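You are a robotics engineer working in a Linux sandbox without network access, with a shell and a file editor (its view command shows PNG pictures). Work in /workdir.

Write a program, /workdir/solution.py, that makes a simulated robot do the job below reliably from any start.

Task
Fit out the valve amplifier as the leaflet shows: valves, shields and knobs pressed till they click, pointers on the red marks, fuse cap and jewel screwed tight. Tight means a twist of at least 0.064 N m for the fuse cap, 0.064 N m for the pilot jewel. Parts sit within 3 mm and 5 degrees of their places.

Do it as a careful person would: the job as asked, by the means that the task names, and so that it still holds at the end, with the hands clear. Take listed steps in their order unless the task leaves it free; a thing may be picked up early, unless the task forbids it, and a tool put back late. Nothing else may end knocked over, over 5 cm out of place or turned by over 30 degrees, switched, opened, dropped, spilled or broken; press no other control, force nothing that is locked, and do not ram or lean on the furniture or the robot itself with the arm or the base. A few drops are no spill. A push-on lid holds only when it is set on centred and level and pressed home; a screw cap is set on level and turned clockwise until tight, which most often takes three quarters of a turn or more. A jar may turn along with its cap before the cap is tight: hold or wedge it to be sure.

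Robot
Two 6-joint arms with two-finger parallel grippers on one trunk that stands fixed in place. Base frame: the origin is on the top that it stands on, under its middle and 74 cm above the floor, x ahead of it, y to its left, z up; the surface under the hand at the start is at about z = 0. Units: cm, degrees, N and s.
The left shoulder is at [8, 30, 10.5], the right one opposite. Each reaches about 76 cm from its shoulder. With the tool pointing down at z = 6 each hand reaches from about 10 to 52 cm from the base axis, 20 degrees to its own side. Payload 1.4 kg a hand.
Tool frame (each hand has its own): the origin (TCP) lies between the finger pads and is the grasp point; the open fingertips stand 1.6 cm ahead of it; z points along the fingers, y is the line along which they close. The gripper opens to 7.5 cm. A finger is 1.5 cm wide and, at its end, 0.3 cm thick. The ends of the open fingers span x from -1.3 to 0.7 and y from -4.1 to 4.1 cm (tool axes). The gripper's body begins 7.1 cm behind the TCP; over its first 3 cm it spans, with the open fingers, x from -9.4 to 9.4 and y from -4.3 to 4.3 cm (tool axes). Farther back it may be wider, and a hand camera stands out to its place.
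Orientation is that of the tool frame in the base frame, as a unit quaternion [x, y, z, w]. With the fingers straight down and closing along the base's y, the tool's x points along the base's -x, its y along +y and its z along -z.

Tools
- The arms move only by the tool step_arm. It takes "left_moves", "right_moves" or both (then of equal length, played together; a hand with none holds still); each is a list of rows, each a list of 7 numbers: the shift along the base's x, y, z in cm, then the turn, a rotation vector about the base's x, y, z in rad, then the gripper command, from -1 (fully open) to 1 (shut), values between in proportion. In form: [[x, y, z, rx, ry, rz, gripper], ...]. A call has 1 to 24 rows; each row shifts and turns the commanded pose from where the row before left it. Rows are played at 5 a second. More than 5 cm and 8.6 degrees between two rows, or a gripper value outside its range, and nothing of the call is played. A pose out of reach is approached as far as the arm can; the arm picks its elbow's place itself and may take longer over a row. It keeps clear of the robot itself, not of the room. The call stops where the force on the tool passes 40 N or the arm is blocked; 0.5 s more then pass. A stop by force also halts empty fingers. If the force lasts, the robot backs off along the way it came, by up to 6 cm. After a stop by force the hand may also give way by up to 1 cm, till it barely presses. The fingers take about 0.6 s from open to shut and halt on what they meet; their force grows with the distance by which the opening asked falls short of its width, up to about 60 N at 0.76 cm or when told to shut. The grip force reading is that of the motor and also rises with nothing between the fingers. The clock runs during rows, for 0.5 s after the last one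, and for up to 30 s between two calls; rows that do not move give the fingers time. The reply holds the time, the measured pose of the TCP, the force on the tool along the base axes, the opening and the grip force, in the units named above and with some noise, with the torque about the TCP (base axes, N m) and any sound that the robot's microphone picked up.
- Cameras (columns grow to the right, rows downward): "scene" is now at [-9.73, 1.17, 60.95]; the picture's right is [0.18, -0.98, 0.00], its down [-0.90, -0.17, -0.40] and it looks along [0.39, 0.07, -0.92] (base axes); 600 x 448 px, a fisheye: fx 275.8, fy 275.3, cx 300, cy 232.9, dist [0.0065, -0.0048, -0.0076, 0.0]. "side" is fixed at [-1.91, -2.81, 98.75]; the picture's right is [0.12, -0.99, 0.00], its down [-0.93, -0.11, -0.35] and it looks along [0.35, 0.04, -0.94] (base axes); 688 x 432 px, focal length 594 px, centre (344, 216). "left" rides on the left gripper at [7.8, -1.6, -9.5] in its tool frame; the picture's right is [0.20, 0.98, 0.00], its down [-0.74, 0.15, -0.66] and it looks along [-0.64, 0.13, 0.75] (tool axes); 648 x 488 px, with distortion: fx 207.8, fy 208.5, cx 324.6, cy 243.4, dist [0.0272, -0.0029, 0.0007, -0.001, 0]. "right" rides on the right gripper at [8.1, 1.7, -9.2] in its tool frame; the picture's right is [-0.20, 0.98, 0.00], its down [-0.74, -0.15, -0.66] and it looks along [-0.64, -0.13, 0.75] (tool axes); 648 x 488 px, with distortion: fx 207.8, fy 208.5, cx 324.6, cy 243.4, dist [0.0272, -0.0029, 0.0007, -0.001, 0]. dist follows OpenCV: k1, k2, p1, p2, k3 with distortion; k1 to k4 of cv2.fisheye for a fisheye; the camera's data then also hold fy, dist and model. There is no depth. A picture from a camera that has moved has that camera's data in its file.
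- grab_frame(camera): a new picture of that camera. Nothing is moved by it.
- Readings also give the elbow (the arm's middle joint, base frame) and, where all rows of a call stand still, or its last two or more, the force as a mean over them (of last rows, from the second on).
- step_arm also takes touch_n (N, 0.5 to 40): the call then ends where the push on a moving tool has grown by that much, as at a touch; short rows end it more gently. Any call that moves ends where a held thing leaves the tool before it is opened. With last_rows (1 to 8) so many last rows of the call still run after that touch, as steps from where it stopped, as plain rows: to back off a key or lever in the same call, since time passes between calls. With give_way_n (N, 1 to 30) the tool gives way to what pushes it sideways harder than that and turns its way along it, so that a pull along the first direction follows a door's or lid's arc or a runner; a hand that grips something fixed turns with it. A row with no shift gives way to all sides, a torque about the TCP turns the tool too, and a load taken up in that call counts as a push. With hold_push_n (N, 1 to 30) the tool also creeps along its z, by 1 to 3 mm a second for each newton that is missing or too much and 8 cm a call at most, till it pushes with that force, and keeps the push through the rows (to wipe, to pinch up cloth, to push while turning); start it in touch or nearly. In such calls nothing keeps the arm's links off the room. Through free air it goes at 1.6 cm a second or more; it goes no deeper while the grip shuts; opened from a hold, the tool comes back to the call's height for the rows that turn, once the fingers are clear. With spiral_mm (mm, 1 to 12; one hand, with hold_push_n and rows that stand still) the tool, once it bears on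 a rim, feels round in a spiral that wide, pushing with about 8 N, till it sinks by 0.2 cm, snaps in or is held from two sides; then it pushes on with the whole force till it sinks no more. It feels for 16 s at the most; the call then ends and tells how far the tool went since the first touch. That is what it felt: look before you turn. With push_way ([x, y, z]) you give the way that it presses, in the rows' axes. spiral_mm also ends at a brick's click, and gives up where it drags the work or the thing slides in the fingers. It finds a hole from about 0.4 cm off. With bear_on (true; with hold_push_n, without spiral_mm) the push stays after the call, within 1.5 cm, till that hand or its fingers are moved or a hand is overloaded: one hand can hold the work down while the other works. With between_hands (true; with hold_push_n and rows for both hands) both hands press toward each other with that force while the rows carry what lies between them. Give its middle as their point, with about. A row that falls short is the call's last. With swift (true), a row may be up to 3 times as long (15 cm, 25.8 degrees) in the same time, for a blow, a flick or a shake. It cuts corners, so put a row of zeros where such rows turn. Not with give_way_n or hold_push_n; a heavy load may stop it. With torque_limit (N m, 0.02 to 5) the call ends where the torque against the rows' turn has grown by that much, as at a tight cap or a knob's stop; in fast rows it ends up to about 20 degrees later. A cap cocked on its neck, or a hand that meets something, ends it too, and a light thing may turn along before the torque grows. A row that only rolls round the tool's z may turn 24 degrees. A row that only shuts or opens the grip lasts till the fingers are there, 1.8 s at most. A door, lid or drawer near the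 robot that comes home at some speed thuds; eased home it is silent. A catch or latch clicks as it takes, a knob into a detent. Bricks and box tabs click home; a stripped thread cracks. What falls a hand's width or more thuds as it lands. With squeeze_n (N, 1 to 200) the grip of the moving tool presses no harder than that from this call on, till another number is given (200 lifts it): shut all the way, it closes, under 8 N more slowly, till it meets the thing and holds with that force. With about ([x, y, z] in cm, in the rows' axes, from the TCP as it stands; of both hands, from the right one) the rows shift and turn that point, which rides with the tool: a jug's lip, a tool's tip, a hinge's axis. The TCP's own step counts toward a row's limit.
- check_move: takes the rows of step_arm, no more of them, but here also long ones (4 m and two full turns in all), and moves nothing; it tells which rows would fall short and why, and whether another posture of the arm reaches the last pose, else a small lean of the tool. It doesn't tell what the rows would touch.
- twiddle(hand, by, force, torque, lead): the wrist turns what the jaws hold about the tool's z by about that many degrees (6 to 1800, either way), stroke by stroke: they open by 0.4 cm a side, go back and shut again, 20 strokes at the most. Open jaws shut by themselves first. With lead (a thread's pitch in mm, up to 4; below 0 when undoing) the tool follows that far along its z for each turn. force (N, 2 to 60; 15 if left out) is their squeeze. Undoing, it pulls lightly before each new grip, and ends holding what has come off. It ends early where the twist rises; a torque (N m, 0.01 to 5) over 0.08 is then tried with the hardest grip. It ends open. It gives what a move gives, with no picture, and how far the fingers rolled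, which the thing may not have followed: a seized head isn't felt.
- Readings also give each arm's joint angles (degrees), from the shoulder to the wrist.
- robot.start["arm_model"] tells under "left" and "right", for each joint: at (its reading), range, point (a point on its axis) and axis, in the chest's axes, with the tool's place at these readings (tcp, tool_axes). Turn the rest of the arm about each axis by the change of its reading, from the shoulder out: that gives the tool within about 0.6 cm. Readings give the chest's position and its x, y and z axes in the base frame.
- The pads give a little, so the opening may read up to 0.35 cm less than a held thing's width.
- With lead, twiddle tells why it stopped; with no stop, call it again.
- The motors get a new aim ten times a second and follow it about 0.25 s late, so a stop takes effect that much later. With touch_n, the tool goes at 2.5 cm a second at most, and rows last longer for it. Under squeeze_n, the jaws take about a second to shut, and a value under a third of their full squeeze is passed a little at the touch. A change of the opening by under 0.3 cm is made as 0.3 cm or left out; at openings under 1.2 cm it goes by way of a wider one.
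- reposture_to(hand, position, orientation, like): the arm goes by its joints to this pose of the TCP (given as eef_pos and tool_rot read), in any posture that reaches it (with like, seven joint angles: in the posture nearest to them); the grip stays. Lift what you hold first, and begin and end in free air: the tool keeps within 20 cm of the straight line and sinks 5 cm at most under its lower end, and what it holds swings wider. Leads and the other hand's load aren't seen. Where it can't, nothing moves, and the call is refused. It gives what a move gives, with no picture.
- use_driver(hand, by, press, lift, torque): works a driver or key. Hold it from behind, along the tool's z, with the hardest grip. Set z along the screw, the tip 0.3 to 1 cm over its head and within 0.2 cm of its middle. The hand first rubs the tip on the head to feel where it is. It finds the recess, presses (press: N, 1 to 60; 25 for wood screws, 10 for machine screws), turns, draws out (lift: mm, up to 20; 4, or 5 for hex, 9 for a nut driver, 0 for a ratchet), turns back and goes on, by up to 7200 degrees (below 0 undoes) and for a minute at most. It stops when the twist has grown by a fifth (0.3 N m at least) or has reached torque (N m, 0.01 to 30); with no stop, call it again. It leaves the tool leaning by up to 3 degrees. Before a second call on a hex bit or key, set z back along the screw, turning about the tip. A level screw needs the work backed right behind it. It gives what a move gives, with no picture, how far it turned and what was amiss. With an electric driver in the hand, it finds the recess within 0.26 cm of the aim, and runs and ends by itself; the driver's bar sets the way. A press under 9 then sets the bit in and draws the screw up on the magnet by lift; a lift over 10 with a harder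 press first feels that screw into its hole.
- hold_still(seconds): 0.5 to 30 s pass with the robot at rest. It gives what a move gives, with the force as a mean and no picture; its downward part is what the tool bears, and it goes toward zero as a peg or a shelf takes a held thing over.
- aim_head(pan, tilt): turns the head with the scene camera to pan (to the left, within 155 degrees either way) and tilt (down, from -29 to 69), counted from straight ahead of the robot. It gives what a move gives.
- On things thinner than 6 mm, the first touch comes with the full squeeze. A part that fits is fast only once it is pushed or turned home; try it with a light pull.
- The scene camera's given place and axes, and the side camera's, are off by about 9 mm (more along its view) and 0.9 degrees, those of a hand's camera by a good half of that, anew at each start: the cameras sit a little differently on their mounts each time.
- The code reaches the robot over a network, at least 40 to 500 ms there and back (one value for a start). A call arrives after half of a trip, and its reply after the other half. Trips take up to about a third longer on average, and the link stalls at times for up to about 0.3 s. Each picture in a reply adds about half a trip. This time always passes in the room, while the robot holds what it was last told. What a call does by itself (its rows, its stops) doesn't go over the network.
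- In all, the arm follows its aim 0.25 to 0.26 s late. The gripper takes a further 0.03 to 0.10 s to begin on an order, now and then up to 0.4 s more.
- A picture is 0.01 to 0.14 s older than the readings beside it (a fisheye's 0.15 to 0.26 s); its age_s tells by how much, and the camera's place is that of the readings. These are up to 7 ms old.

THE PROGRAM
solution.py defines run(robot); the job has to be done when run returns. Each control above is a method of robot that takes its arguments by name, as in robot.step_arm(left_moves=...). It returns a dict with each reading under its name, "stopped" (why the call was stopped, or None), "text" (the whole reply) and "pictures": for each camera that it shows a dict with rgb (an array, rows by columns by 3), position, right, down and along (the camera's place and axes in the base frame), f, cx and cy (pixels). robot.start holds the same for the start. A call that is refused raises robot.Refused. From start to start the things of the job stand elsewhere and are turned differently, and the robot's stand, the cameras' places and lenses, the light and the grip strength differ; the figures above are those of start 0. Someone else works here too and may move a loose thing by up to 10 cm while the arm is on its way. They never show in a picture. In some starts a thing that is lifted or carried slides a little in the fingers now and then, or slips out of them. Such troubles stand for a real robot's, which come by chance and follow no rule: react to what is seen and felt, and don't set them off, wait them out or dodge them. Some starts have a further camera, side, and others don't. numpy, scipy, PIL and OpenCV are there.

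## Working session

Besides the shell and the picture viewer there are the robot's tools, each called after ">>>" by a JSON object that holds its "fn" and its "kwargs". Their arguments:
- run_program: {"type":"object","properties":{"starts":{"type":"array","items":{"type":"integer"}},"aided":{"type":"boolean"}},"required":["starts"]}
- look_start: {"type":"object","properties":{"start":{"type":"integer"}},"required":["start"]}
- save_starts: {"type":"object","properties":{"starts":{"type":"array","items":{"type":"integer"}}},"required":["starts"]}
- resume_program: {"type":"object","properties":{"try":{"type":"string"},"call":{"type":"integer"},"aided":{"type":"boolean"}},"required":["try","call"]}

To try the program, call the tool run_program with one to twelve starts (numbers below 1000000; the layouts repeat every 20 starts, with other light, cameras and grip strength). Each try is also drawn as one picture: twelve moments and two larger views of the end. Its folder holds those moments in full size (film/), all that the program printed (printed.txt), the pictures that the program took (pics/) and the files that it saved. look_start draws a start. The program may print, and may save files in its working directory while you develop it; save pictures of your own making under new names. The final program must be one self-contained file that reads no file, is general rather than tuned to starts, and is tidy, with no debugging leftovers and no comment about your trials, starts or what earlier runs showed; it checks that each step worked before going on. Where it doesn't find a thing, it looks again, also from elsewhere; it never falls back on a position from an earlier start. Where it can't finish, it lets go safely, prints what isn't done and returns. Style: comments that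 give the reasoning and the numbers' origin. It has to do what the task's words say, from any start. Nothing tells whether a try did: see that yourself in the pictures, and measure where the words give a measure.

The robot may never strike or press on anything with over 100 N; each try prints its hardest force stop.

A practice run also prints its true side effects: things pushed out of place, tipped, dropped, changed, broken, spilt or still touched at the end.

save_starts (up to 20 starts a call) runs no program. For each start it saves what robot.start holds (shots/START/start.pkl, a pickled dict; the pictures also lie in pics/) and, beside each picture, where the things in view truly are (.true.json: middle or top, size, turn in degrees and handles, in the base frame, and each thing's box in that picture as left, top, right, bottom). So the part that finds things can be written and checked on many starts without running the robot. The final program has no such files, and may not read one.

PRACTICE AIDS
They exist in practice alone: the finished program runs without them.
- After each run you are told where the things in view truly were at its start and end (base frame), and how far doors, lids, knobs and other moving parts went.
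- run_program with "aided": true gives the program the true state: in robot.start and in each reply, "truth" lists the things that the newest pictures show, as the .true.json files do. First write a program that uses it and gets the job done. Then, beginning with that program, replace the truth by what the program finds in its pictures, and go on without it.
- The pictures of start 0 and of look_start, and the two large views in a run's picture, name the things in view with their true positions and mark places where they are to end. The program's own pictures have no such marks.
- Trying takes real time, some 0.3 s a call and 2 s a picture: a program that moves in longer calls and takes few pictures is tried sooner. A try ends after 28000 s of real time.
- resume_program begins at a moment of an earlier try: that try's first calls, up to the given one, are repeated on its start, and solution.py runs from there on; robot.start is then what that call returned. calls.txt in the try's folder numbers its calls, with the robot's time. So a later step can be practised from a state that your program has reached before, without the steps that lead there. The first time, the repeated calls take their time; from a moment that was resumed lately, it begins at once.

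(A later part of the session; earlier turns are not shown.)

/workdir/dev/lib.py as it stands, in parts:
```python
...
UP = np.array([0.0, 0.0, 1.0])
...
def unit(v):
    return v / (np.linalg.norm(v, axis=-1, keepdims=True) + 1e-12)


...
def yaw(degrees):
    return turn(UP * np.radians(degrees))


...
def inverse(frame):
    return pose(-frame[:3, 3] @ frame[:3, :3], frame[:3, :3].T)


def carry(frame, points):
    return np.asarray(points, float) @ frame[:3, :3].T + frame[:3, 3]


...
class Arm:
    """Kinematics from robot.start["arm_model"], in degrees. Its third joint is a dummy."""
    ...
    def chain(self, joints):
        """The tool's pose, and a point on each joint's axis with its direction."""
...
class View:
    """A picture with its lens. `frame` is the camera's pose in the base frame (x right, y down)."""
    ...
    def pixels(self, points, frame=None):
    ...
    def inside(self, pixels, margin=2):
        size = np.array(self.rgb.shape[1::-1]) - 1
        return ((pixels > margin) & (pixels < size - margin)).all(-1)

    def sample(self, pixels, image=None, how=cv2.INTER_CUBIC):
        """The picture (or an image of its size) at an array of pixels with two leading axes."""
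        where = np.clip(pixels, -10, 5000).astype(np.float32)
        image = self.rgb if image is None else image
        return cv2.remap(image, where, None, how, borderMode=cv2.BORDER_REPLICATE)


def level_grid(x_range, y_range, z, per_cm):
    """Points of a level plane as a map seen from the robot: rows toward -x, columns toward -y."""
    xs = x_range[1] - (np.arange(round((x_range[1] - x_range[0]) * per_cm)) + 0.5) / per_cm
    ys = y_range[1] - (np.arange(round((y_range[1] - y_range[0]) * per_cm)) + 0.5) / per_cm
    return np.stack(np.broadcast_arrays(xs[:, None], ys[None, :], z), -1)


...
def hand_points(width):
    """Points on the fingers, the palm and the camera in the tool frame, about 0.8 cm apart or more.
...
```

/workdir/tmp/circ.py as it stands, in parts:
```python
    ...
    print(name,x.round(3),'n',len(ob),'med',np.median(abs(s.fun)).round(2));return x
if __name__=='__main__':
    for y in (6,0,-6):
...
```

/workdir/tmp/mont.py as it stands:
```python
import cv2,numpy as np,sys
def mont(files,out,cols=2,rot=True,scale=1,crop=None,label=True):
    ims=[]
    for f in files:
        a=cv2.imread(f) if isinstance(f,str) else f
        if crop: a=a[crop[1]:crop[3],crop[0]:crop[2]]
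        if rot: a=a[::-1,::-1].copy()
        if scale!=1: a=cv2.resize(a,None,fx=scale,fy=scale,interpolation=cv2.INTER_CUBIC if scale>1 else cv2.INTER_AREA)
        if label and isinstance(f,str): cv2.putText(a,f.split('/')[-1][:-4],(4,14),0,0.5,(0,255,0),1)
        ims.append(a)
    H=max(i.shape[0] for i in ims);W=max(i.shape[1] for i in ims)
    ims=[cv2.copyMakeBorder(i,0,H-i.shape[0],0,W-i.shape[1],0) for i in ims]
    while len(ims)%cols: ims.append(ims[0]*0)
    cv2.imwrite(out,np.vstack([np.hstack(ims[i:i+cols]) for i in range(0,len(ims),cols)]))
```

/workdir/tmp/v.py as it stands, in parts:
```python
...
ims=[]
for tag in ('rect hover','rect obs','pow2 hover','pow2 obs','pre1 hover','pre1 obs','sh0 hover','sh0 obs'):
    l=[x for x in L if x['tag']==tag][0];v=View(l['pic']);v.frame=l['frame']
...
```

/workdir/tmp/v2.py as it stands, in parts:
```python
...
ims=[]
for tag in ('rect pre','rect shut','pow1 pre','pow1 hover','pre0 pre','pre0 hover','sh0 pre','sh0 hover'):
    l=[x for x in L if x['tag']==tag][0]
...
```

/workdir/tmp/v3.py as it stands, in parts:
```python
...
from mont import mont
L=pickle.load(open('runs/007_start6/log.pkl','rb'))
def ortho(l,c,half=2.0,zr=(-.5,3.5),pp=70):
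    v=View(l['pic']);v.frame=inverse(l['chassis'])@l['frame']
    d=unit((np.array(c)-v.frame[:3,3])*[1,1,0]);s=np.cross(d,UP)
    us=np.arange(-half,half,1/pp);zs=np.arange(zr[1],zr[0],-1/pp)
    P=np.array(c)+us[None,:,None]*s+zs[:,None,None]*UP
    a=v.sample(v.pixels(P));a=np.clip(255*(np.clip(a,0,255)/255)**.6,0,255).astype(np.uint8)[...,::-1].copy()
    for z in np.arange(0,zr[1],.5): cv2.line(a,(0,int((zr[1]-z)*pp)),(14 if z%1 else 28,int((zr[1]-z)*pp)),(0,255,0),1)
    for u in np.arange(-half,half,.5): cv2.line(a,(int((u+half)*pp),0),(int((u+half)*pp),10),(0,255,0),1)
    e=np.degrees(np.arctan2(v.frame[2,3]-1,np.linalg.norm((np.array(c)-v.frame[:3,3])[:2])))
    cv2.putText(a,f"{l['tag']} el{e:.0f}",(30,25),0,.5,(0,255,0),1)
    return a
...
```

```bash
cd /workdir && cat > tmp/sc.py <<'E'
import sys,pickle;sys.path.insert(0,'dev')
from lib import *
np.set_printoptions(precision=1,suppress=True,linewidth=200)
st=pickle.load(open('shots/5/start.pkl','rb'));A=Arm(st,'left')
steps,res=pickle.load(open('runs/009_start5/log.pkl','rb'))
def seg(p,a,b):
    t=np.clip((p-a)@(b-a)/((b-a)@(b-a)),0,1);return np.linalg.norm(p-a-t[:,None]*(b-a),axis=1).min()
rows=[]
for q,T,txt in res:
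    ok='every row' in txt
    if not ok and 'no clear' not in txt: continue
    _,pts,_=A.chain(q);P=carry(T,hand_points(7.5))
    rows.append((seg(P,A.foot*[1,1,0],A.foot*[1,1,0]+UP*10.5),seg(P,pts[1],pts[2]),ok,q,txt))
for r in sorted(rows,key=lambda r:min(r[:2])):
    if min(r[:2])<9.5 and r[2] or not r[2]: print('%.1f %.1f'%r[:2],r[2],r[3],'' if r[2] else r[4][80:110])
E
python3 tmp/sc.py | cut -c1-130 | sed -n '12,200p'
```

```text
1.2 1.7 False [ 39.9 -68.5 159.4  52.   71.3 -23. ] hort by 7.0 cm and 37.0 degree
2.3 1.3 False [-18.4 -55.6 146.7  71.2  67.5 -50.1] hort by 7.3 cm and 19.0 degree
4.9 1.4 True [-18.7 -49.  137.8  72.4  95.5  15.7] 
2.7 1.4 False [ -45.1  -38.   150.1   82.9   48.2 -112. ] hort by 9.3 cm and 42.0 degree
3.1 1.5 False [ 56.9 -36.6 148.6  44.9  94.5  10.5] hort by 1.9 cm and 7.0 degrees
2.5 1.6 False [ 72.4 -58.7 148.   69.6 112.7  44.9] hort by 0.7 cm and 1.0 degrees
3.5 1.8 False [ 30.1 -55.9 141.1  59.8  81.7 -11.7] hort by 1.8 cm and 13.0 degree
3.5 2.0 False [ 45.5 -35.8 151.   77.7 127.4 110.7] hort by 5.5 cm and 22.0 degree
4.0 2.1 True [ 29.8 -29.9 144.8  46.9  96.1  17.8] 
4.0 2.3 False [  7.3 -38.  143.4  85.5 126.5 108.1] hort by 7.1 cm and 36.0 degree
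3.8 2.4 True [ 35.3 -44.  149.4  44.3 105.5  24.6] 
3.7 2.5 False [-35.5 -53.4 141.2  54.3  67.7 -26. ] hort by 6.1 cm and 9.0 degrees
4.0 2.5 True [ 28.1 -53.3 147.4  68.6 128.   63.2] 
4.3 2.6 True [-31.5 -26.6 141.3  54.2  93.9  19. ] 
4.1 2.6 False [ -5.5 -45.  142.7  78.9 117.5  82.6] hort by 6.1 cm and 29.0 degree
5.1 2.6 False [-27.2 -19.2 140.   58.9  89.9 -18.8] hort by 8.8 cm and 8.0 degrees
4.6 2.7 False [ -22.1  -35.9  147.6   75.7   54.3 -102.6] hort by 9.0 cm and 51.0 degree
5.9 2.8 True [ 66.8 -55.2 134.1  74.7 102.6  23.7] 
4.1 3.0 False [ 10.4 -47.  151.6  39.2  81.4 -11.5] hort by 3.9 cm and 11.0 degree
5.8 3.0 True [-31.1 -35.3 136.4  62.3  94.8  15.7] 
6.7 3.1 True [  2.1 -55.  132.2  76.3 102.4  23.2] 
5.3 3.3 False [ 28.4 -27.  138.4  55.6  87.5 -10.6] hort by 2.0 cm and 8.0 degrees
5.4 3.3 True [ 41.4 -42.7 136.2  60.4  99.2  18.2] 
4.8 3.4 True [  0.6 -31.1 145.7  60.2  93.7  34.9] 
7.4 3.6 True [-24.6 -35.5 131.7  70.5  87.6 -10.2] 
5.3 3.8 True [ 20.  -41.6 143.   50.5 109.9  32.5] 
6.7 3.9 True [ -8.6 -62.3 131.5  70.8  92.5   3. ] 
6.3 3.9 True [  8.1 -53.8 133.3  78.3 109.9  39.7] 
6.6 4.0 False [  8.8 -15.5 135.7  59.2  89.9  -7.2] hort by 2.4 cm and 4.0 degrees
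4.9 4.0 False [ 41.6 -36.4 149.5  44.9  75.5 -31.9] hort by 5.7 cm and 36.0 degree
6.1 4.0 False [-23.  -24.6 137.8  61.7  87.6 -24.8] hort by 7.7 cm and 5.0 degrees
6.0 4.0 False [ 51.4 -44.6 147.5  38.7  85.8  -5.3] hort by 2.2 cm and 14.0 degree
5.6 4.0 True [ 32.6 -41.1 149.1  38.7 107.3  24.3] 
6.2 4.2 False [-32.  -48.  147.8  37.3  90.   -0. ] hort by 6.7 cm and 12.0 degree
7.0 4.2 True [ -5.3 -37.1 132.7  66.2  98.   23. ] 
5.8 4.3 False [  3.7 -38.7 151.3  61.9  57.7 -79.8] hort by 8.3 cm and 53.0 degree
5.8 4.4 False [ 30.7 -44.1 135.1  83.6  63.  -78.3] hort by 0.3 cm and 3.0 degrees
6.9 4.5 True [ 61.  -32.7 133.5  60.3  86.2 -11. ] 
6.1 4.5 True [-16.1 -33.5 140.   67.3  96.   44.3] 
9.2 4.7 True [ 28.5 -40.1 126.3  74.6  94.7  13.2] 
8.8 4.9 True [ 34.6 -36.9 128.5  77.5  95.5  26.5] 
8.3 5.0 True [  7.  -30.2 130.1  65.   95.3  19. ] 
7.1 5.1 True [ 41.7 -53.9 131.5  62.8  91.8   2.2] 
7.0 5.1 True [ 47.2 -38.6 131.3  82.  107.   72.4] 
7.2 5.2 True [ -2.2 -51.8 130.2  66.5  65.2 -30.8] 
8.4 5.2 True [ 58.8 -30.  129.4  64.5  94.3  14.7] 
6.9 5.2 True [ 52.6 -40.4 135.   74.5 101.9  46.8] 
7.2 5.2 True [ 73.3 -35.7 131.3  79.3  83.5 -51.4] 
7.0 5.3 True [ -2.7 -44.1 142.   59.  124.9  53.2] 
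7.2 5.3 True [ 50.5 -44.6 142.2  61.3 129.5  58.7] 
7.7 5.3 True [ 23.8 -20.8 132.5  58.5  93.5  19.4] 
6.7 5.3 True [ 78.3 -47.9 136.   49.9 104.8  15.9] 
7.6 5.6 True [-12.7 -36.2 150.4  45.9 115.4  49.8] 
10.5 5.6 True [ 30.  -43.5 122.4  76.5  96.1  13.1] 
7.5 5.7 True [ -3.4 -40.1 124.9  85.6 101.2  48.9] 
7.4 5.9 True [ 60.4 -39.3 135.9  49.4  93.9   5.8] 
7.8 5.9 True [ 11.4 -29.2 136.9  45.2  97.3  14. ] 
11.9 6.0 True [ 41.5 -35.6 119.9  81.1  89.4  -2.2] 
7.6 6.1 True [ 17.1 -28.3 139.9  55.9  79.9 -38.5] 
9.8 6.1 True [ 50.  -31.1 125.3  70.9  83.3 -23.6] 
8.0 6.1 True [-16.7 -17.4 134.6  49.1  85.8 -16.6] 
12.4 6.2 True [ 58.3 -26.2 118.5  81.3  87.8 -19. ] 
11.3 6.2 True [ 48.2 -24.5 121.9  74.   91.5   9.6] 
10.6 6.2 True [ 28.8 -30.2 124.1  71.9  91.    4. ] 
8.2 6.2 True [-12.3 -19.8 134.7  59.5  93.3  30.3] 
7.7 6.2 True [ 28.3 -32.2 148.8  31.   92.5   4. ] 
8.8 6.4 True [ 18.  -30.2 130.4  72.6  95.   34.5] 
10.6 6.7 True [ -9.7 -41.1 122.4  70.6  76.9 -22.9] 
8.9 6.7 True [ 17.3 -17.7 131.1  57.2  94.4  25.2] 
9.5 6.8 True [ 60.5 -21.7 128.1  60.5  90.9   3.7] 
8.9 6.9 True [ -3.1 -50.3 127.6  60.5  82.9  -7.7] 
8.9 6.9 True [  1.8 -29.9 140.9  36.7  88.5  -2.4] 
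8.8 7.0 True [ 11.1 -33.  136.1  42.6  80.7 -13.3] 
7.0 8.2 False [ 31.2 -44.3 161.1  19.9  93.5   3.8] hort by 1.2 cm and 3.0 degrees
9.0 7.0 True [  0.6 -28.6 129.6  76.8  93.3  55.8] 
11.4 7.1 True [-31.6 -33.7 120.9  70.1  81.8 -18.8] 
8.8 7.1 True [ 55.8 -34.  134.4  51.7 111.6  34.8] 
8.8 7.2 True [ -3.4 -37.1 133.4  46.8  99.5  12.4] 
9.3 7.3 True [-25.8 -18.8 138.9  37.6  83.6 -15.2] 
8.9 7.3 True [-31.8 -22.5 142.8  41.6 103.7  36. ] 
9.3 7.4 True [ -4.9 -29.9 130.7  73.5  96.3  47.8] 
9.3 7.4 True [ 25.6 -31.8 120.8  85.4  81.2 -57.2] 
9.9 7.4 True [ 21.5 -28.9 126.1  59.5  84.6 -12.4] 
9.2 7.4 True [ 59.6 -22.5 133.3  46.2  85.4 -10.6] 
8.7 7.4 True [ 24.7 -41.5 130.3  62.9  58.2 -44.3] 
10.5 7.4 True [ 33.  -44.6 123.   66.5  88.2  -2.6] 
9.4 7.5 True [-32.1 -29.8 119.5  85.8  94.1  42.8] 
11.5 7.6 True [-31.6 -38.7 119.9  71.3 104.4  25.6] 
9.7 7.6 True [  9.9 -34.9 127.5  66.6 106.6  37. ] 
9.7 7.6 True [ 29.7 -45.3 123.9  73.3  58.3 -44.6] 
9.4 7.6 True [ 50.6 -30.9 135.7  45.8 110.4  31.7] 
9.5 7.6 True [ 68.  -29.8 128.8  75.9  83.  -54. ] 
9.2 7.7 True [ 53.1 -38.5 126.4  82.7 113.9  68. ] 
9.4 7.7 True [ 49.6 -37.8 123.   84.2 107.4  57.9] 
11.1 7.7 True [ 34.5 -21.1 122.7  63.7  86.  -14.7] 
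9.5 7.8 True [ 57.1 -33.  133.6  69.4  64.4 -67.6] 
9.5 7.8 True [-43.  -38.3 128.   81.7  52.8 -76. ] 
9.4 7.8 True [  3.1 -22.9 143.3  38.6 106.   35.8] 
9.8 8.0 True [-44.7 -23.8 134.   64.3  96.1  47.6] 
9.7 8.2 True [ 31.  -25.6 143.7  39.2 109.9  39.2] 
10.4 8.2 True [-42.5 -20.7 128.6  65.4  94.8  35.4] 
10.2 8.2 True [ 71.4 -27.5 126.   77.7  84.6 -54.3] 
10.0 8.3 True [ -6.3 -31.8 132.3  70.5  63.1 -70.8] 
12.6 8.3 True [  0.2 -28.4 117.7  69.2  82.7 -17.9] 
10.3 8.4 True [ 35.7 -29.  136.5  40.4 109.7  28.3] 
10.8 8.5 True [-29.  -37.5 123.4  80.  106.6  48.8] 
15.2 8.6 True [ -6.2 -12.7 111.1  76.8  91.3  15.1] 
14.9 8.6 True [ 44.  -15.2 112.2  75.5  91.3   9.6] 
10.7 8.7 True [  7.  -23.3 140.7  57.1  72.5 -72.5] 
14.6 8.7 True [ 70.8 -23.4 111.9  82.1  84.6 -29.5] 
10.7 8.8 True [ 13.6 -27.5 124.2  78.7  82.3 -59. ] 
12.7 8.8 True [  0.7 -10.9 120.5  66.   87.9 -24.9] 
16.2 9.0 True [  6.1 -13.  108.1  78.5  88.7 -11.5] 
10.9 9.0 True [ 51.8 -27.2 132.4  69.3 109.   73.4] 
13.5 9.1 True [ -9.1 -28.5 115.7  80.4  80.8 -35.9] 
10.8 9.1 True [  0.6 -35.8 131.1  44.5  68.2 -23.7] 
12.7 9.1 True [ 15.2 -33.9 116.9  77.4  73.6 -38.4] 
11.0 9.2 True [  8.4 -13.  132.2  45.7  81.3 -29.1] 
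11.9 9.3 True [-16.1 -32.5 119.7  80.5 102.5  45. ] 
11.3 9.3 True [-20.2 -28.7 140.4  30.   84.9  -6.4] 
15.2 9.4 True [ 30.6  -5.  112.2  71.8  90.1   7.3] 
11.0 9.4 True [ 54.  -21.4 140.3  45.8 107.1  47. ] 
12.4 9.5 True [  4.  -27.3 119.8  66.3  76.  -32.1] 
```

```bash
cd /workdir && cat > tmp/v4.py <<'E'
import sys,pickle;sys.path.insert(0,'dev');sys.path.insert(0,'tmp')
from lib import *
from mont import mont
L=pickle.load(open('runs/008_start7/log.pkl','rb'))
print([(l['tag'],l['marks']) for l in L])
ims=[]
for tag in ('mains fuse0 pre2','mains fuse0 hover','mains fuse0 hover obs','fuse cap0 pre2','fuse cap0 hover','fuse cap0 hover obs'):
    l=[x for x in L if x['tag']==tag][-1]
    ims.append(l['pic']['rgb'][::-1,::-1,::-1].copy())
mont(ims,'tmp/b.png',3,rot=False)
E
python3 tmp/v4.py
```

```text
[('mains fuse0 pre', 0), ('mains fuse0 pre2', 0), ('mains fuse0 at', 0), ('mains fuse0 shut', 0), ('mains fuse0 up', 0), ('mains fuse0 over', 46), ('mains fuse0 over obs', 40), ('mains fuse0 hover0', 47), ('mains fuse0 hover', 47), ('mains fuse0 hover', 47), ('mains fuse0 hover obs', 40), ('mains fuse0 down obs', 39), ('mains fuse0 down obs', 41), ('mains fuse0 down obs', 40), ('mains fuse0 down obs', 39), ('mains fuse0 down obs', 41), ('mains fuse0 in obs', 39), ('mains fuse0 in', 44), ('fuse cap0 pre', 0), ('fuse cap0 pre2', 0), ('fuse cap0 at', 0), ('fuse cap0 shut', 0), ('fuse cap0 up', 0), ('fuse cap0 over', 27), ('fuse cap0 over obs', 39), ('fuse cap0 hover0', 24), ('fuse cap0 hover', 27), ('fuse cap0 hover', 26), ('fuse cap0 hover obs', 38), ('fuse cap0 set obs', 39), ('fuse cap0 tw obs', 41), ('fuse cap0 tw obs', 41), ('fuse cap0 tw obs', 40), ('fuse cap0 tw obs', 41), ('fuse cap0 in obs', 38), ('fuse cap0 in', 18), ('pilot jewel0 pre', 10), ('pilot jewel0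 pre2', 8), ('pilot jewel0 at', 0), ('pilot jewel0 shut', 0), ('pilot jewel0 up', 11), ('pilot jewel9 over', 26), ('pilot jewel9 over obs', 0), ('pilot jewel9 hover0', 22), ('pilot jewel9 hover', 23), ('pilot jewel9 hover obs', 0), ('pilot jewel9 in obs', 0), ('pilot jewel9 in', 25), ('pilot jewel9 look', 9), ('pilot jewel0 pre', 22), ('pilot jewel0 pre2', 22), ('pilot jewel0 at', 16), ('pilot jewel0 shut', 10), ('pilot jewel0 up', 12)]
```

View /workdir/tmp/b.png

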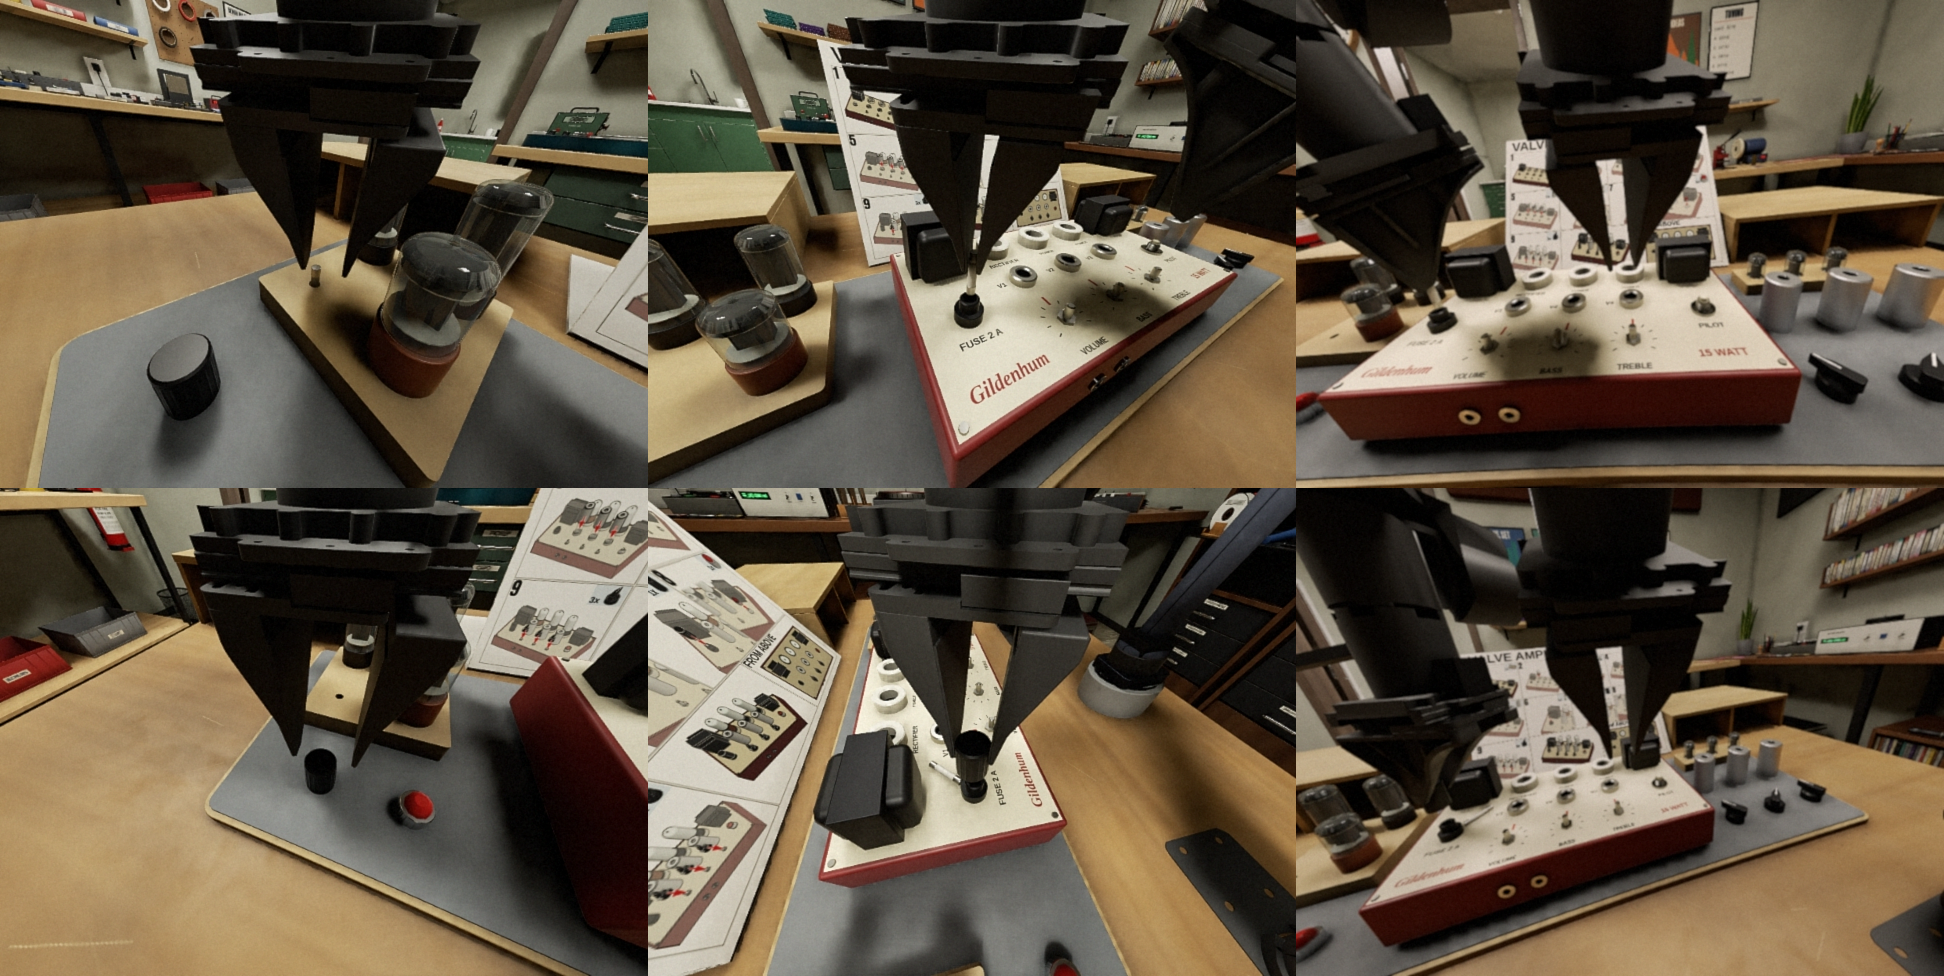

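```bash
cd /workdir && cat > tmp/v5.py <<'E'
import sys,pickle;sys.path.insert(0,'dev');sys.path.insert(0,'tmp')
from lib import *
from mont import mont
L=pickle.load(open('runs/007_start6/log.pkl','rb'))
def ortho(l,c,half=2.2,zr=(-.8,10),pp=60):
    v=View(l['pic']);v.frame=inverse(l['chassis'])@l['frame']
    d=unit((np.array(c)-v.frame[:3,3])*[1,1,0]);s=np.cross(d,UP)
    us=np.arange(-half,half,1/pp);zs=np.arange(zr[1],zr[0],-1/pp)
    P=np.array(c)+us[None,:,None]*s+zs[:,None,None]*UP
    a=v.sample(v.pixels(P));a=np.clip(255*(np.clip(a,0,255)/255)**.6,0,255).astype(np.uint8)[...,::-1].copy()
    for z in np.arange(0,zr[1],.5): cv2.line(a,(0,int((zr[1]-z)*pp)),(14 if z%1 else 28,int((zr[1]-z)*pp)),(0,255,0),1)
    for u in np.arange(-2,half,.5): cv2.line(a,(int((u+half)*pp),0),(int((u+half)*pp),10),(0,255,0),1)
    e=np.degrees(np.arctan2(v.frame[2,3]-c[2]-2,np.linalg.norm((np.array(c)-v.frame[:3,3])[:2])))
    cv2.putText(a,f"{l['tag']} el{e:.0f}",(30,25),0,.5,(0,255,0),1)
    return a
if __name__=='__main__':
  g=lambda t:[x for x in L if x['tag']==t][-1]
  h=lambda t:carry(inverse(g(t)['chassis']),(g(t)['tool']@g(t)['held'])[:3,3])
  ims=[ortho(g('rect hover'),h('rect hover')),ortho(g('pow1 hover'),(4.8,5.8,.08)),ortho(g('pow1 hover'),h('pow1 hover')),ortho(g('pre2 hover'),(4.8,-5.8,.08)),ortho(g('pre2 hover'),h('pre2 hover')),ortho(g('pre2 hover'),(-.4,0,.13)),ortho(g('sh0 hover'),h('sh0 hover'))]
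  mont(ims,'tmp/b.png',7,rot=False)
E
python3 tmp/v5.py
```

```text
(no output)
```

View /workdir/tmp/b.png

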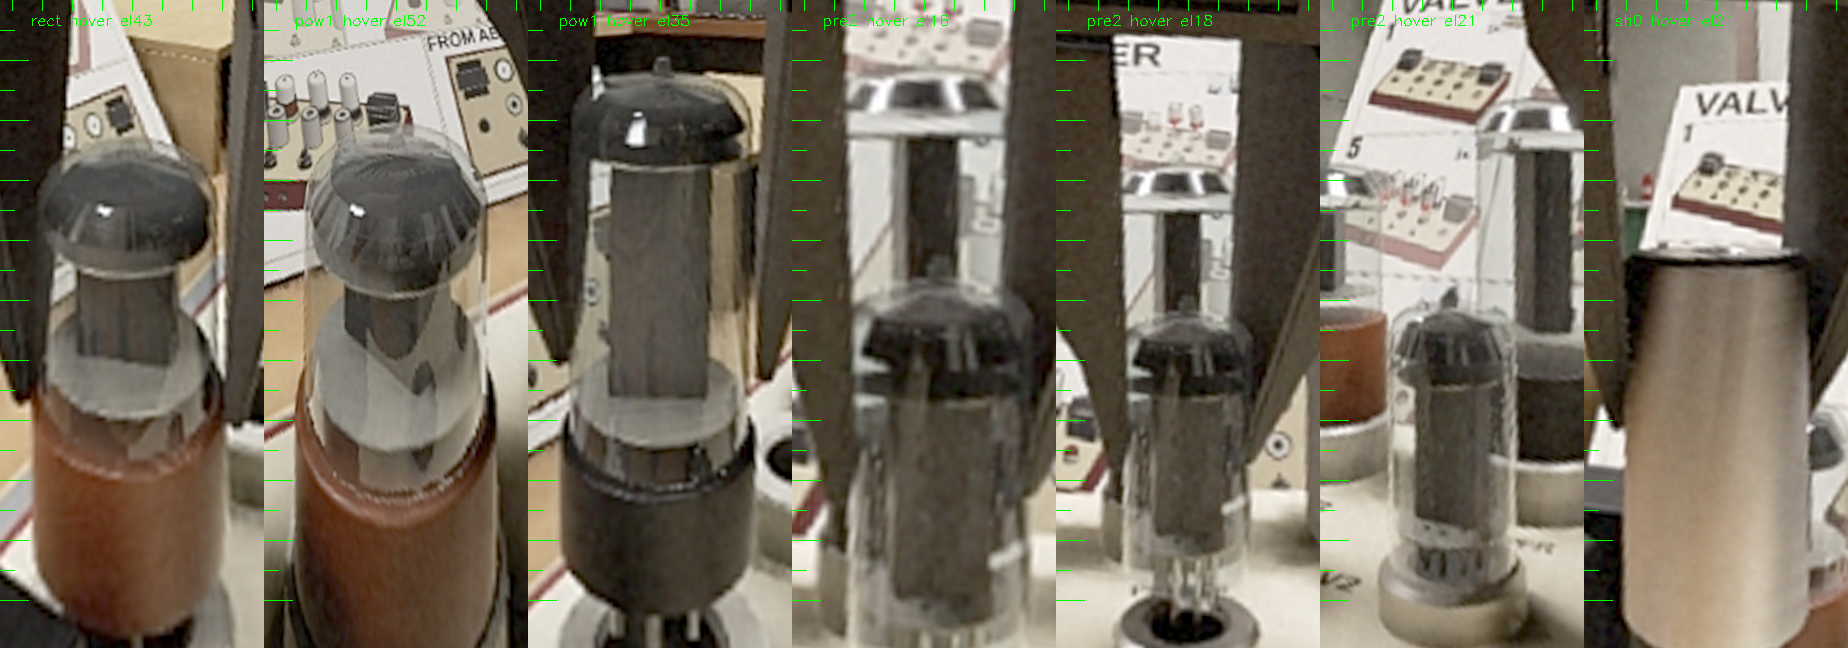

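```bash
cd /workdir && cat > tmp/v6.py <<'E'
import sys,pickle;sys.path.insert(0,'dev');sys.path.insert(0,'tmp')
from v5 import *
L7=pickle.load(open('runs/008_start7/log.pkl','rb'));L5=pickle.load(open('runs/008_start5/log.pkl','rb'))
g=lambda L,t:[x for x in L if x['tag']==t][-1]
def h(L,t,k='tool'): l=g(L,t);return l,carry(inverse(l['chassis']),(l[k]@l['held'])[:3,3])
o=lambda l,c:ortho(l,c,1.7,(-1,4),90)
ims=[o(g(L7,'mains fuse0 pre2'),(2,31,-5.4)),o(*h(L7,'mains fuse0 hover')),o(*h(L5,'mains fuse0 hover')),o(*h(L5,'mains fuse0 hover obs','other')),o(g(L5,'mains fuse0 in'),(-2.2,12.2,0)),o(g(L5,'mains fuse0 in obs'),(-2.2,12.2,0)),
o(g(L7,'mains fuse0 shut'),(-5.7,30,-5.4)),o(*h(L5,'fuse cap0 hover')),o(*h(L5,'fuse cap0 hover obs','other')),o(g(L5,'fuse cap0 in'),(-2.2,12.2,1)),o(g(L7,'pilot jewel9 in'),(-6.5,-9.42,0)),o(g(L7,'pilot jewel0 pre2'),(-6.5,-9.42,0))]
mont(ims,'tmp/b.png',6,rot=False)
E
python3 tmp/v6.py
```

```text
(no output)
```

View /workdir/tmp/b.png

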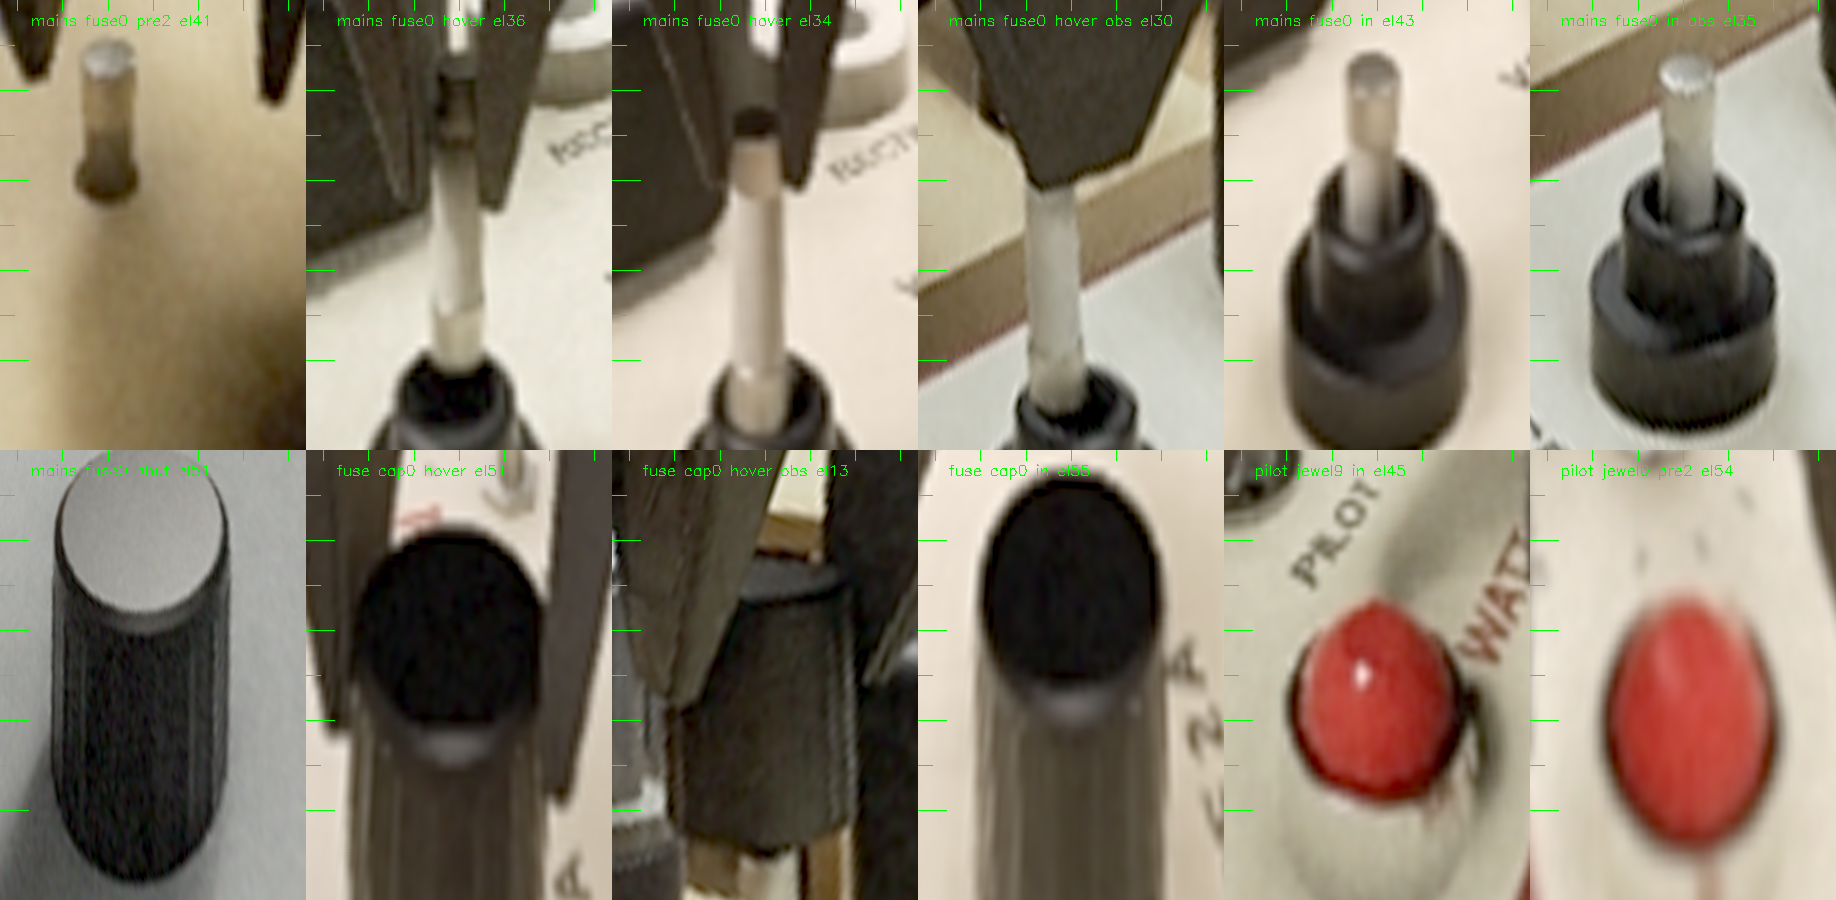

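```bash
cd /workdir && cat > tmp/v7.py <<'E'
import sys,pickle;sys.path.insert(0,'dev');sys.path.insert(0,'tmp')
from v5 import *
ims=[];top=[]
for c,yw in (((-5.5,-21.1,-5.4),35),((-5.5,-27.6,-5.4),-50),((-5.5,-33.5,-5.4),15)):
    C=[]
    for l in L:
        v=View(l['pic']);v.frame=inverse(l['chassis'])@l['frame'];u=v.pixels(np.array(c)+UP)
        if v.inside(u,25) and l['h']=='right': C.append((np.linalg.norm(v.frame[:3,3]-c),l,v,u))
    C.sort(key=lambda x:x[0])
    for _,l,v,u in C[:12:6]:
        a=cv2.getRectSubPix(l['pic']['rgb'],(100,100),tuple(u))[::-1,::-1,::-1];a=(255*(a/255)**.55).astype(np.uint8);ims.append(cv2.resize(a,(320,320),interpolation=cv2.INTER_CUBIC))
        g=level_grid((-2.5,2.5),(-2.5,2.5),2.2,64)@yaw(yw).T+c;a=v.sample(v.pixels(g));a=(255*(np.clip(a,0,255)/255)**.55).astype(np.uint8)[...,::-1].copy()
        for k in range(11): cv2.line(a,(0,32*k),(10,32*k),(0,255,0));cv2.line(a,(32*k,0),(32*k,10),(0,255,0))
        top.append(a)
mont(ims+top,'tmp/b.png',6,rot=False)
E
python3 tmp/v7.py
```

```text
(no output)
```

View /workdir/tmp/b.png

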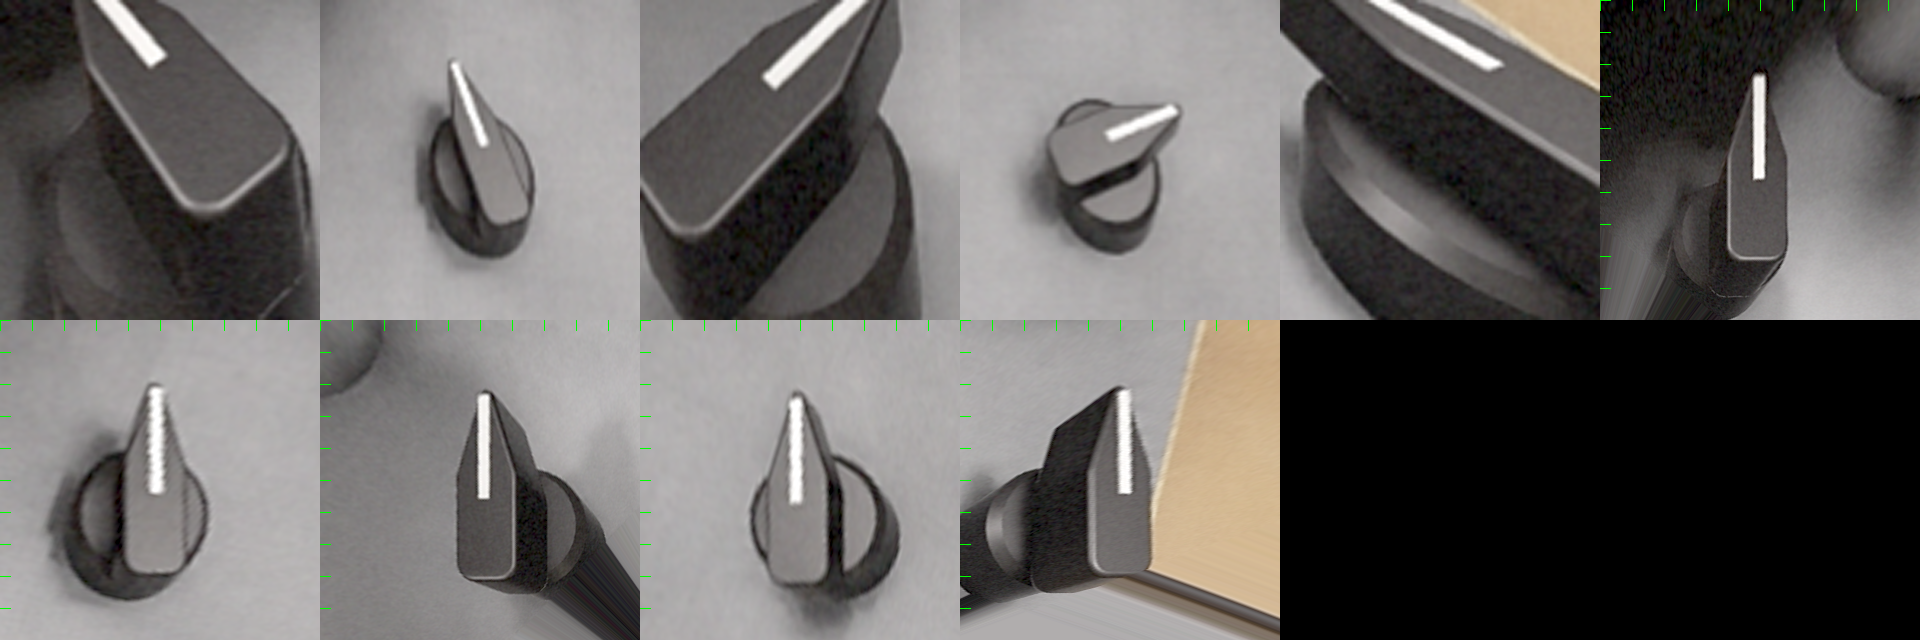

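```bash
cd /workdir
cat > tmp/h.py <<'E'
import sys,pickle;sys.path.insert(0,'dev');sys.path.insert(0,'tmp')
from lib import *
from mont import mont
L=pickle.load(open('runs/007_start6/log.pkl','rb'));tags=[l['tag'] for l in L]
def field(v):
    g=cv2.GaussianBlur(v.rgb,(0,0),.6);gx=cv2.Sobel(g,-1,1,0,ksize=1)/2;gy=cv2.Sobel(g,-1,0,1,ksize=1)/2
    k=(gx**2+gy**2).argmax(2)[...,None];G=np.concatenate([np.take_along_axis(a,k,2) for a in(gx,gy)],2)
    return G/(g.mean(2,keepdims=True)+25).clip(60)**.5
def hough(items,top):
    rs=np.arange(0.1,2,.04);zs=np.arange(top,-.3,-.04);R,Z=np.meshgrid(rs,zs);out=np.zeros((3,)+R.shape);n=0
    for l,c in items:
        v=View(l['pic']);v.frame=inverse(l['chassis'])@l['frame'];c=np.array(c);cam=v.frame[:3,3]-c
        if not v.inside(v.pixels(c+UP*2),20) or np.linalg.norm(cam)>24: continue
        F=field(v);p0=np.arctan2(cam[1],cam[0]);d=np.hypot(*cam[:2]);n+=1
        def sc(P,T):
            u=v.pixels(P);t=unit(v.pixels(P+.01*T)-u);f=v.sample(u,F,cv2.INTER_LINEAR)
            a=(f[...,0]*t[...,1]-f[...,1]*t[...,0])**2;b=(f*t).sum(-1)**2
            return (a-b)/(a+b+1)
        for k,ths in enumerate((np.linspace(-1.1,1.1,7),np.pi+np.linspace(-1.1,1.1,7))):
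            for th in ths+p0: out[k]+=sc(c+np.stack([R*np.cos(th),R*np.sin(th),Z],-1),np.array([-np.sin(th),np.cos(th),0]))/7
        for s in(-1,1):
            th=p0+s*np.arccos(R/d);out[2]+=sc(c+np.stack([R*np.cos(th),R*np.sin(th),Z],-1),UP)/2
    out/=n;im=np.hstack(list(out));im=cv2.applyColorMap(np.uint8(np.clip(im*330,0,255)),cv2.COLORMAP_INFERNO);im=cv2.resize(im,None,fx=3,fy=3,interpolation=cv2.INTER_NEAREST)
    for z in np.arange(0,top,.5): cv2.putText(im,'-%.1f'%z,(0,int((top-z)*75)+5),0,.35,(0,255,0),1)
    for k in range(3):
        for r in(.5,1,1.5): x=int(k*len(rs)*3+(r-.1)*75);cv2.line(im,(x,0),(x,12),(0,255,0),1)
    from scipy.ndimage import maximum_filter
    print(n,'views')
    for k,nm in enumerate(('front','back')):
        m=(out[k]==maximum_filter(out[k],7))&(out[k]>.28)&(R>.3);print(nm,[(round(float(r),2),round(float(z),2),round(float(s),2)) for r,z,s in zip(R[m],Z[m],out[k][m])])
    print('side',[(round(float(zs[i]),1),round(float(rs[out[2,i].argmax()]),2),round(float(out[2,i].max()),2)) for i in range(0,len(zs),12)])
    return im
def after(t,c,until=None): return [(l,c) for l in L[tags.index(t):tags.index(until) if until else None] if l['marks']>=12]
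ims=[hough(after('rect obs in',(4.8,5.8,.08)),9.5),hough(after('pow1 obs in',(4.8,0,.08))+after('pow2 obs in',(4.8,-5.8,.08)),9.5),
 hough(after('pre0 obs in',(-.4,5.8,.13),'sh0 over')+after('pre1 obs in',(-.4,0,.13))+after('pre2 obs in',(-.4,-5.8,.13)),9.5),
 hough([(l,(1.5,-21.5-6.2*k,-5.4)) for k in range(3) for l in L[:tags.index(f'sh{min(k,1)} shut')] if l['h']=='right' and l['marks']>10],9.5)]
mont(ims,'tmp/b.png',4,rot=False)
E
python3 tmp/h.py
```

```text
20 views
front [(1.02, 7.14, 0.28), (1.1, 6.7, 0.34), (1.38, 6.7, 0.28), (1.3, 6.3, 0.44), (1.34, 4.18, 0.39), (1.62, 3.5, 0.34), (1.3, 3.42, 0.34), (1.62, 1.18, 0.5), (1.58, 0.94, 0.42), (1.78, -0.1, 0.47)]
back [(1.1, 7.14, 0.3), (1.22, 6.58, 0.28), (0.86, 6.38, 0.34), (1.5, 6.3, 0.29)]
side [(9.5, 0.5, 0.18), (9.0, 0.66, 0.16), (8.5, 1.14, 0.2), (8.1, 0.54, 0.17), (7.6, 1.58, 0.14), (7.1, 1.46, 0.19), (6.6, 1.5, 0.45), (6.1, 1.5, 0.38), (5.7, 0.54, 0.5), (5.2, 0.54, 0.42), (4.7, 0.54, 0.48), (4.2, 1.38, 0.4), (3.7, 1.5, 0.23), (3.3, 1.62, 0.53), (2.8, 1.58, 0.5), (2.3, 1.54, 0.53), (1.8, 1.62, 0.61), (1.3, 1.62, 0.5), (0.9, 1.78, 0.38), (0.4, 1.82, 0.46), (-0.1, 1.66, 0.21)]
36 views
front [(0.78, 8.86, 0.34), (1.06, 8.58, 0.38), (1.22, 8.06, 0.3), (0.54, 7.82, 0.42), (1.38, 7.78, 0.41), (1.14, 7.74, 0.41), (0.38, 3.62, 0.45), (1.34, 3.58, 0.44), (0.34, 3.3, 0.33), (1.54, 3.06, 0.31), (1.38, 2.86, 0.32), (1.7, 1.22, 0.56), (0.7, 0.78, 0.36), (0.42, 0.7, 0.35), (1.66, -0.18, 0.51)]
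back [(0.86, 8.9, 0.3), (0.9, 8.06, 0.28), (1.1, 7.78, 0.29), (0.54, 3.14, 0.33)]
side [(9.5, 1.42, 0.07), (9.0, 1.42, 0.09), (8.5, 1.42, 0.15), (8.1, 1.5, 0.42), (7.6, 1.5, 0.34), (7.1, 1.5, 0.46), (6.6, 0.82, 0.5), (6.1, 0.78, 0.52), (5.7, 0.78, 0.53), (5.2, 0.78, 0.52), (4.7, 0.78, 0.45), (4.2, 0.78, 0.48), (3.7, 1.5, 0.37), (3.3, 1.5, 0.4), (2.8, 1.62, 0.66), (2.3, 1.58, 0.69), (1.8, 1.58, 0.7), (1.3, 1.54, 0.74), (0.9, 1.78, 0.56), (0.4, 1.74, 0.53), (-0.1, 1.7, 0.34)]
21 views
front [(0.46, 4.98, 0.3), (0.7, 4.62, 0.37), (0.42, 4.58, 0.32), (0.78, 3.78, 0.53), (0.34, 3.66, 0.39), (0.58, 1.46, 0.32), (0.86, 1.26, 0.4), (1.18, 0.5, 0.6), (0.5, 0.42, 0.35), (1.18, -0.18, 0.67), (0.58, -0.22, 0.33)]
back [(0.9, 4.82, 0.44), (0.34, 4.7, 0.52), (0.78, 4.58, 0.48)]
side [(9.5, 1.06, 0.1), (9.0, 1.58, 0.11), (8.5, 1.66, 0.18), (8.1, 1.9, 0.14), (7.6, 1.14, 0.15), (7.1, 1.1, 0.19), (6.6, 1.14, 0.21), (6.1, 1.02, 0.22), (5.7, 1.58, 0.13), (5.2, 0.18, 0.11), (4.7, 1.06, 0.19), (4.2, 1.06, 0.47), (3.7, 1.06, 0.54), (3.3, 1.06, 0.64), (2.8, 1.06, 0.67), (2.3, 1.06, 0.54), (1.8, 1.06, 0.59), (1.3, 0.94, 0.5), (0.9, 0.94, 0.5), (0.4, 1.22, 0.52), (-0.1, 1.22, 0.32)]
0 views
front []
back []
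side [(9.5, 0.1, nan), (9.0, 0.1, nan), (8.5, 0.1, nan), (8.1, 0.1, nan), (7.6, 0.1, nan), (7.1, 0.1, nan), (6.6, 0.1, nan), (6.1, 0.1, nan), (5.7, 0.1, nan), (5.2, 0.1, nan), (4.7, 0.1, nan), (4.2, 0.1, nan), (3.7, 0.1, nan), (3.3, 0.1, nan), (2.8, 0.1, nan), (2.3, 0.1, nan), (1.8, 0.1, nan), (1.3, 0.1, nan), (0.9, 0.1, nan), (0.4, 0.1, nan), (-0.1, 0.1, nan)]/workdir/tmp/h.py:23: RuntimeWarning: invalid value encountered in divide
  out/=n;im=np.hstack(list(out));im=cv2.applyColorMap(np.uint8(np.clip(im*330,0,255)),cv2.COLORMAP_INFERNO);im=cv2.resize(im,None,fx=3,fy=3,interpolation=cv2.INTER_NEAREST)
/workdir/tmp/h.py:23: RuntimeWarning: invalid value encountered in cast
  out/=n;im=np.hstack(list(out));im=cv2.applyColorMap(np.uint8(np.clip(im*330,0,255)),cv2.COLORMAP_INFERNO);im=cv2.resize(im,None,fx=3,fy=3,interpolation=cv2.INTER_NEAREST)
```

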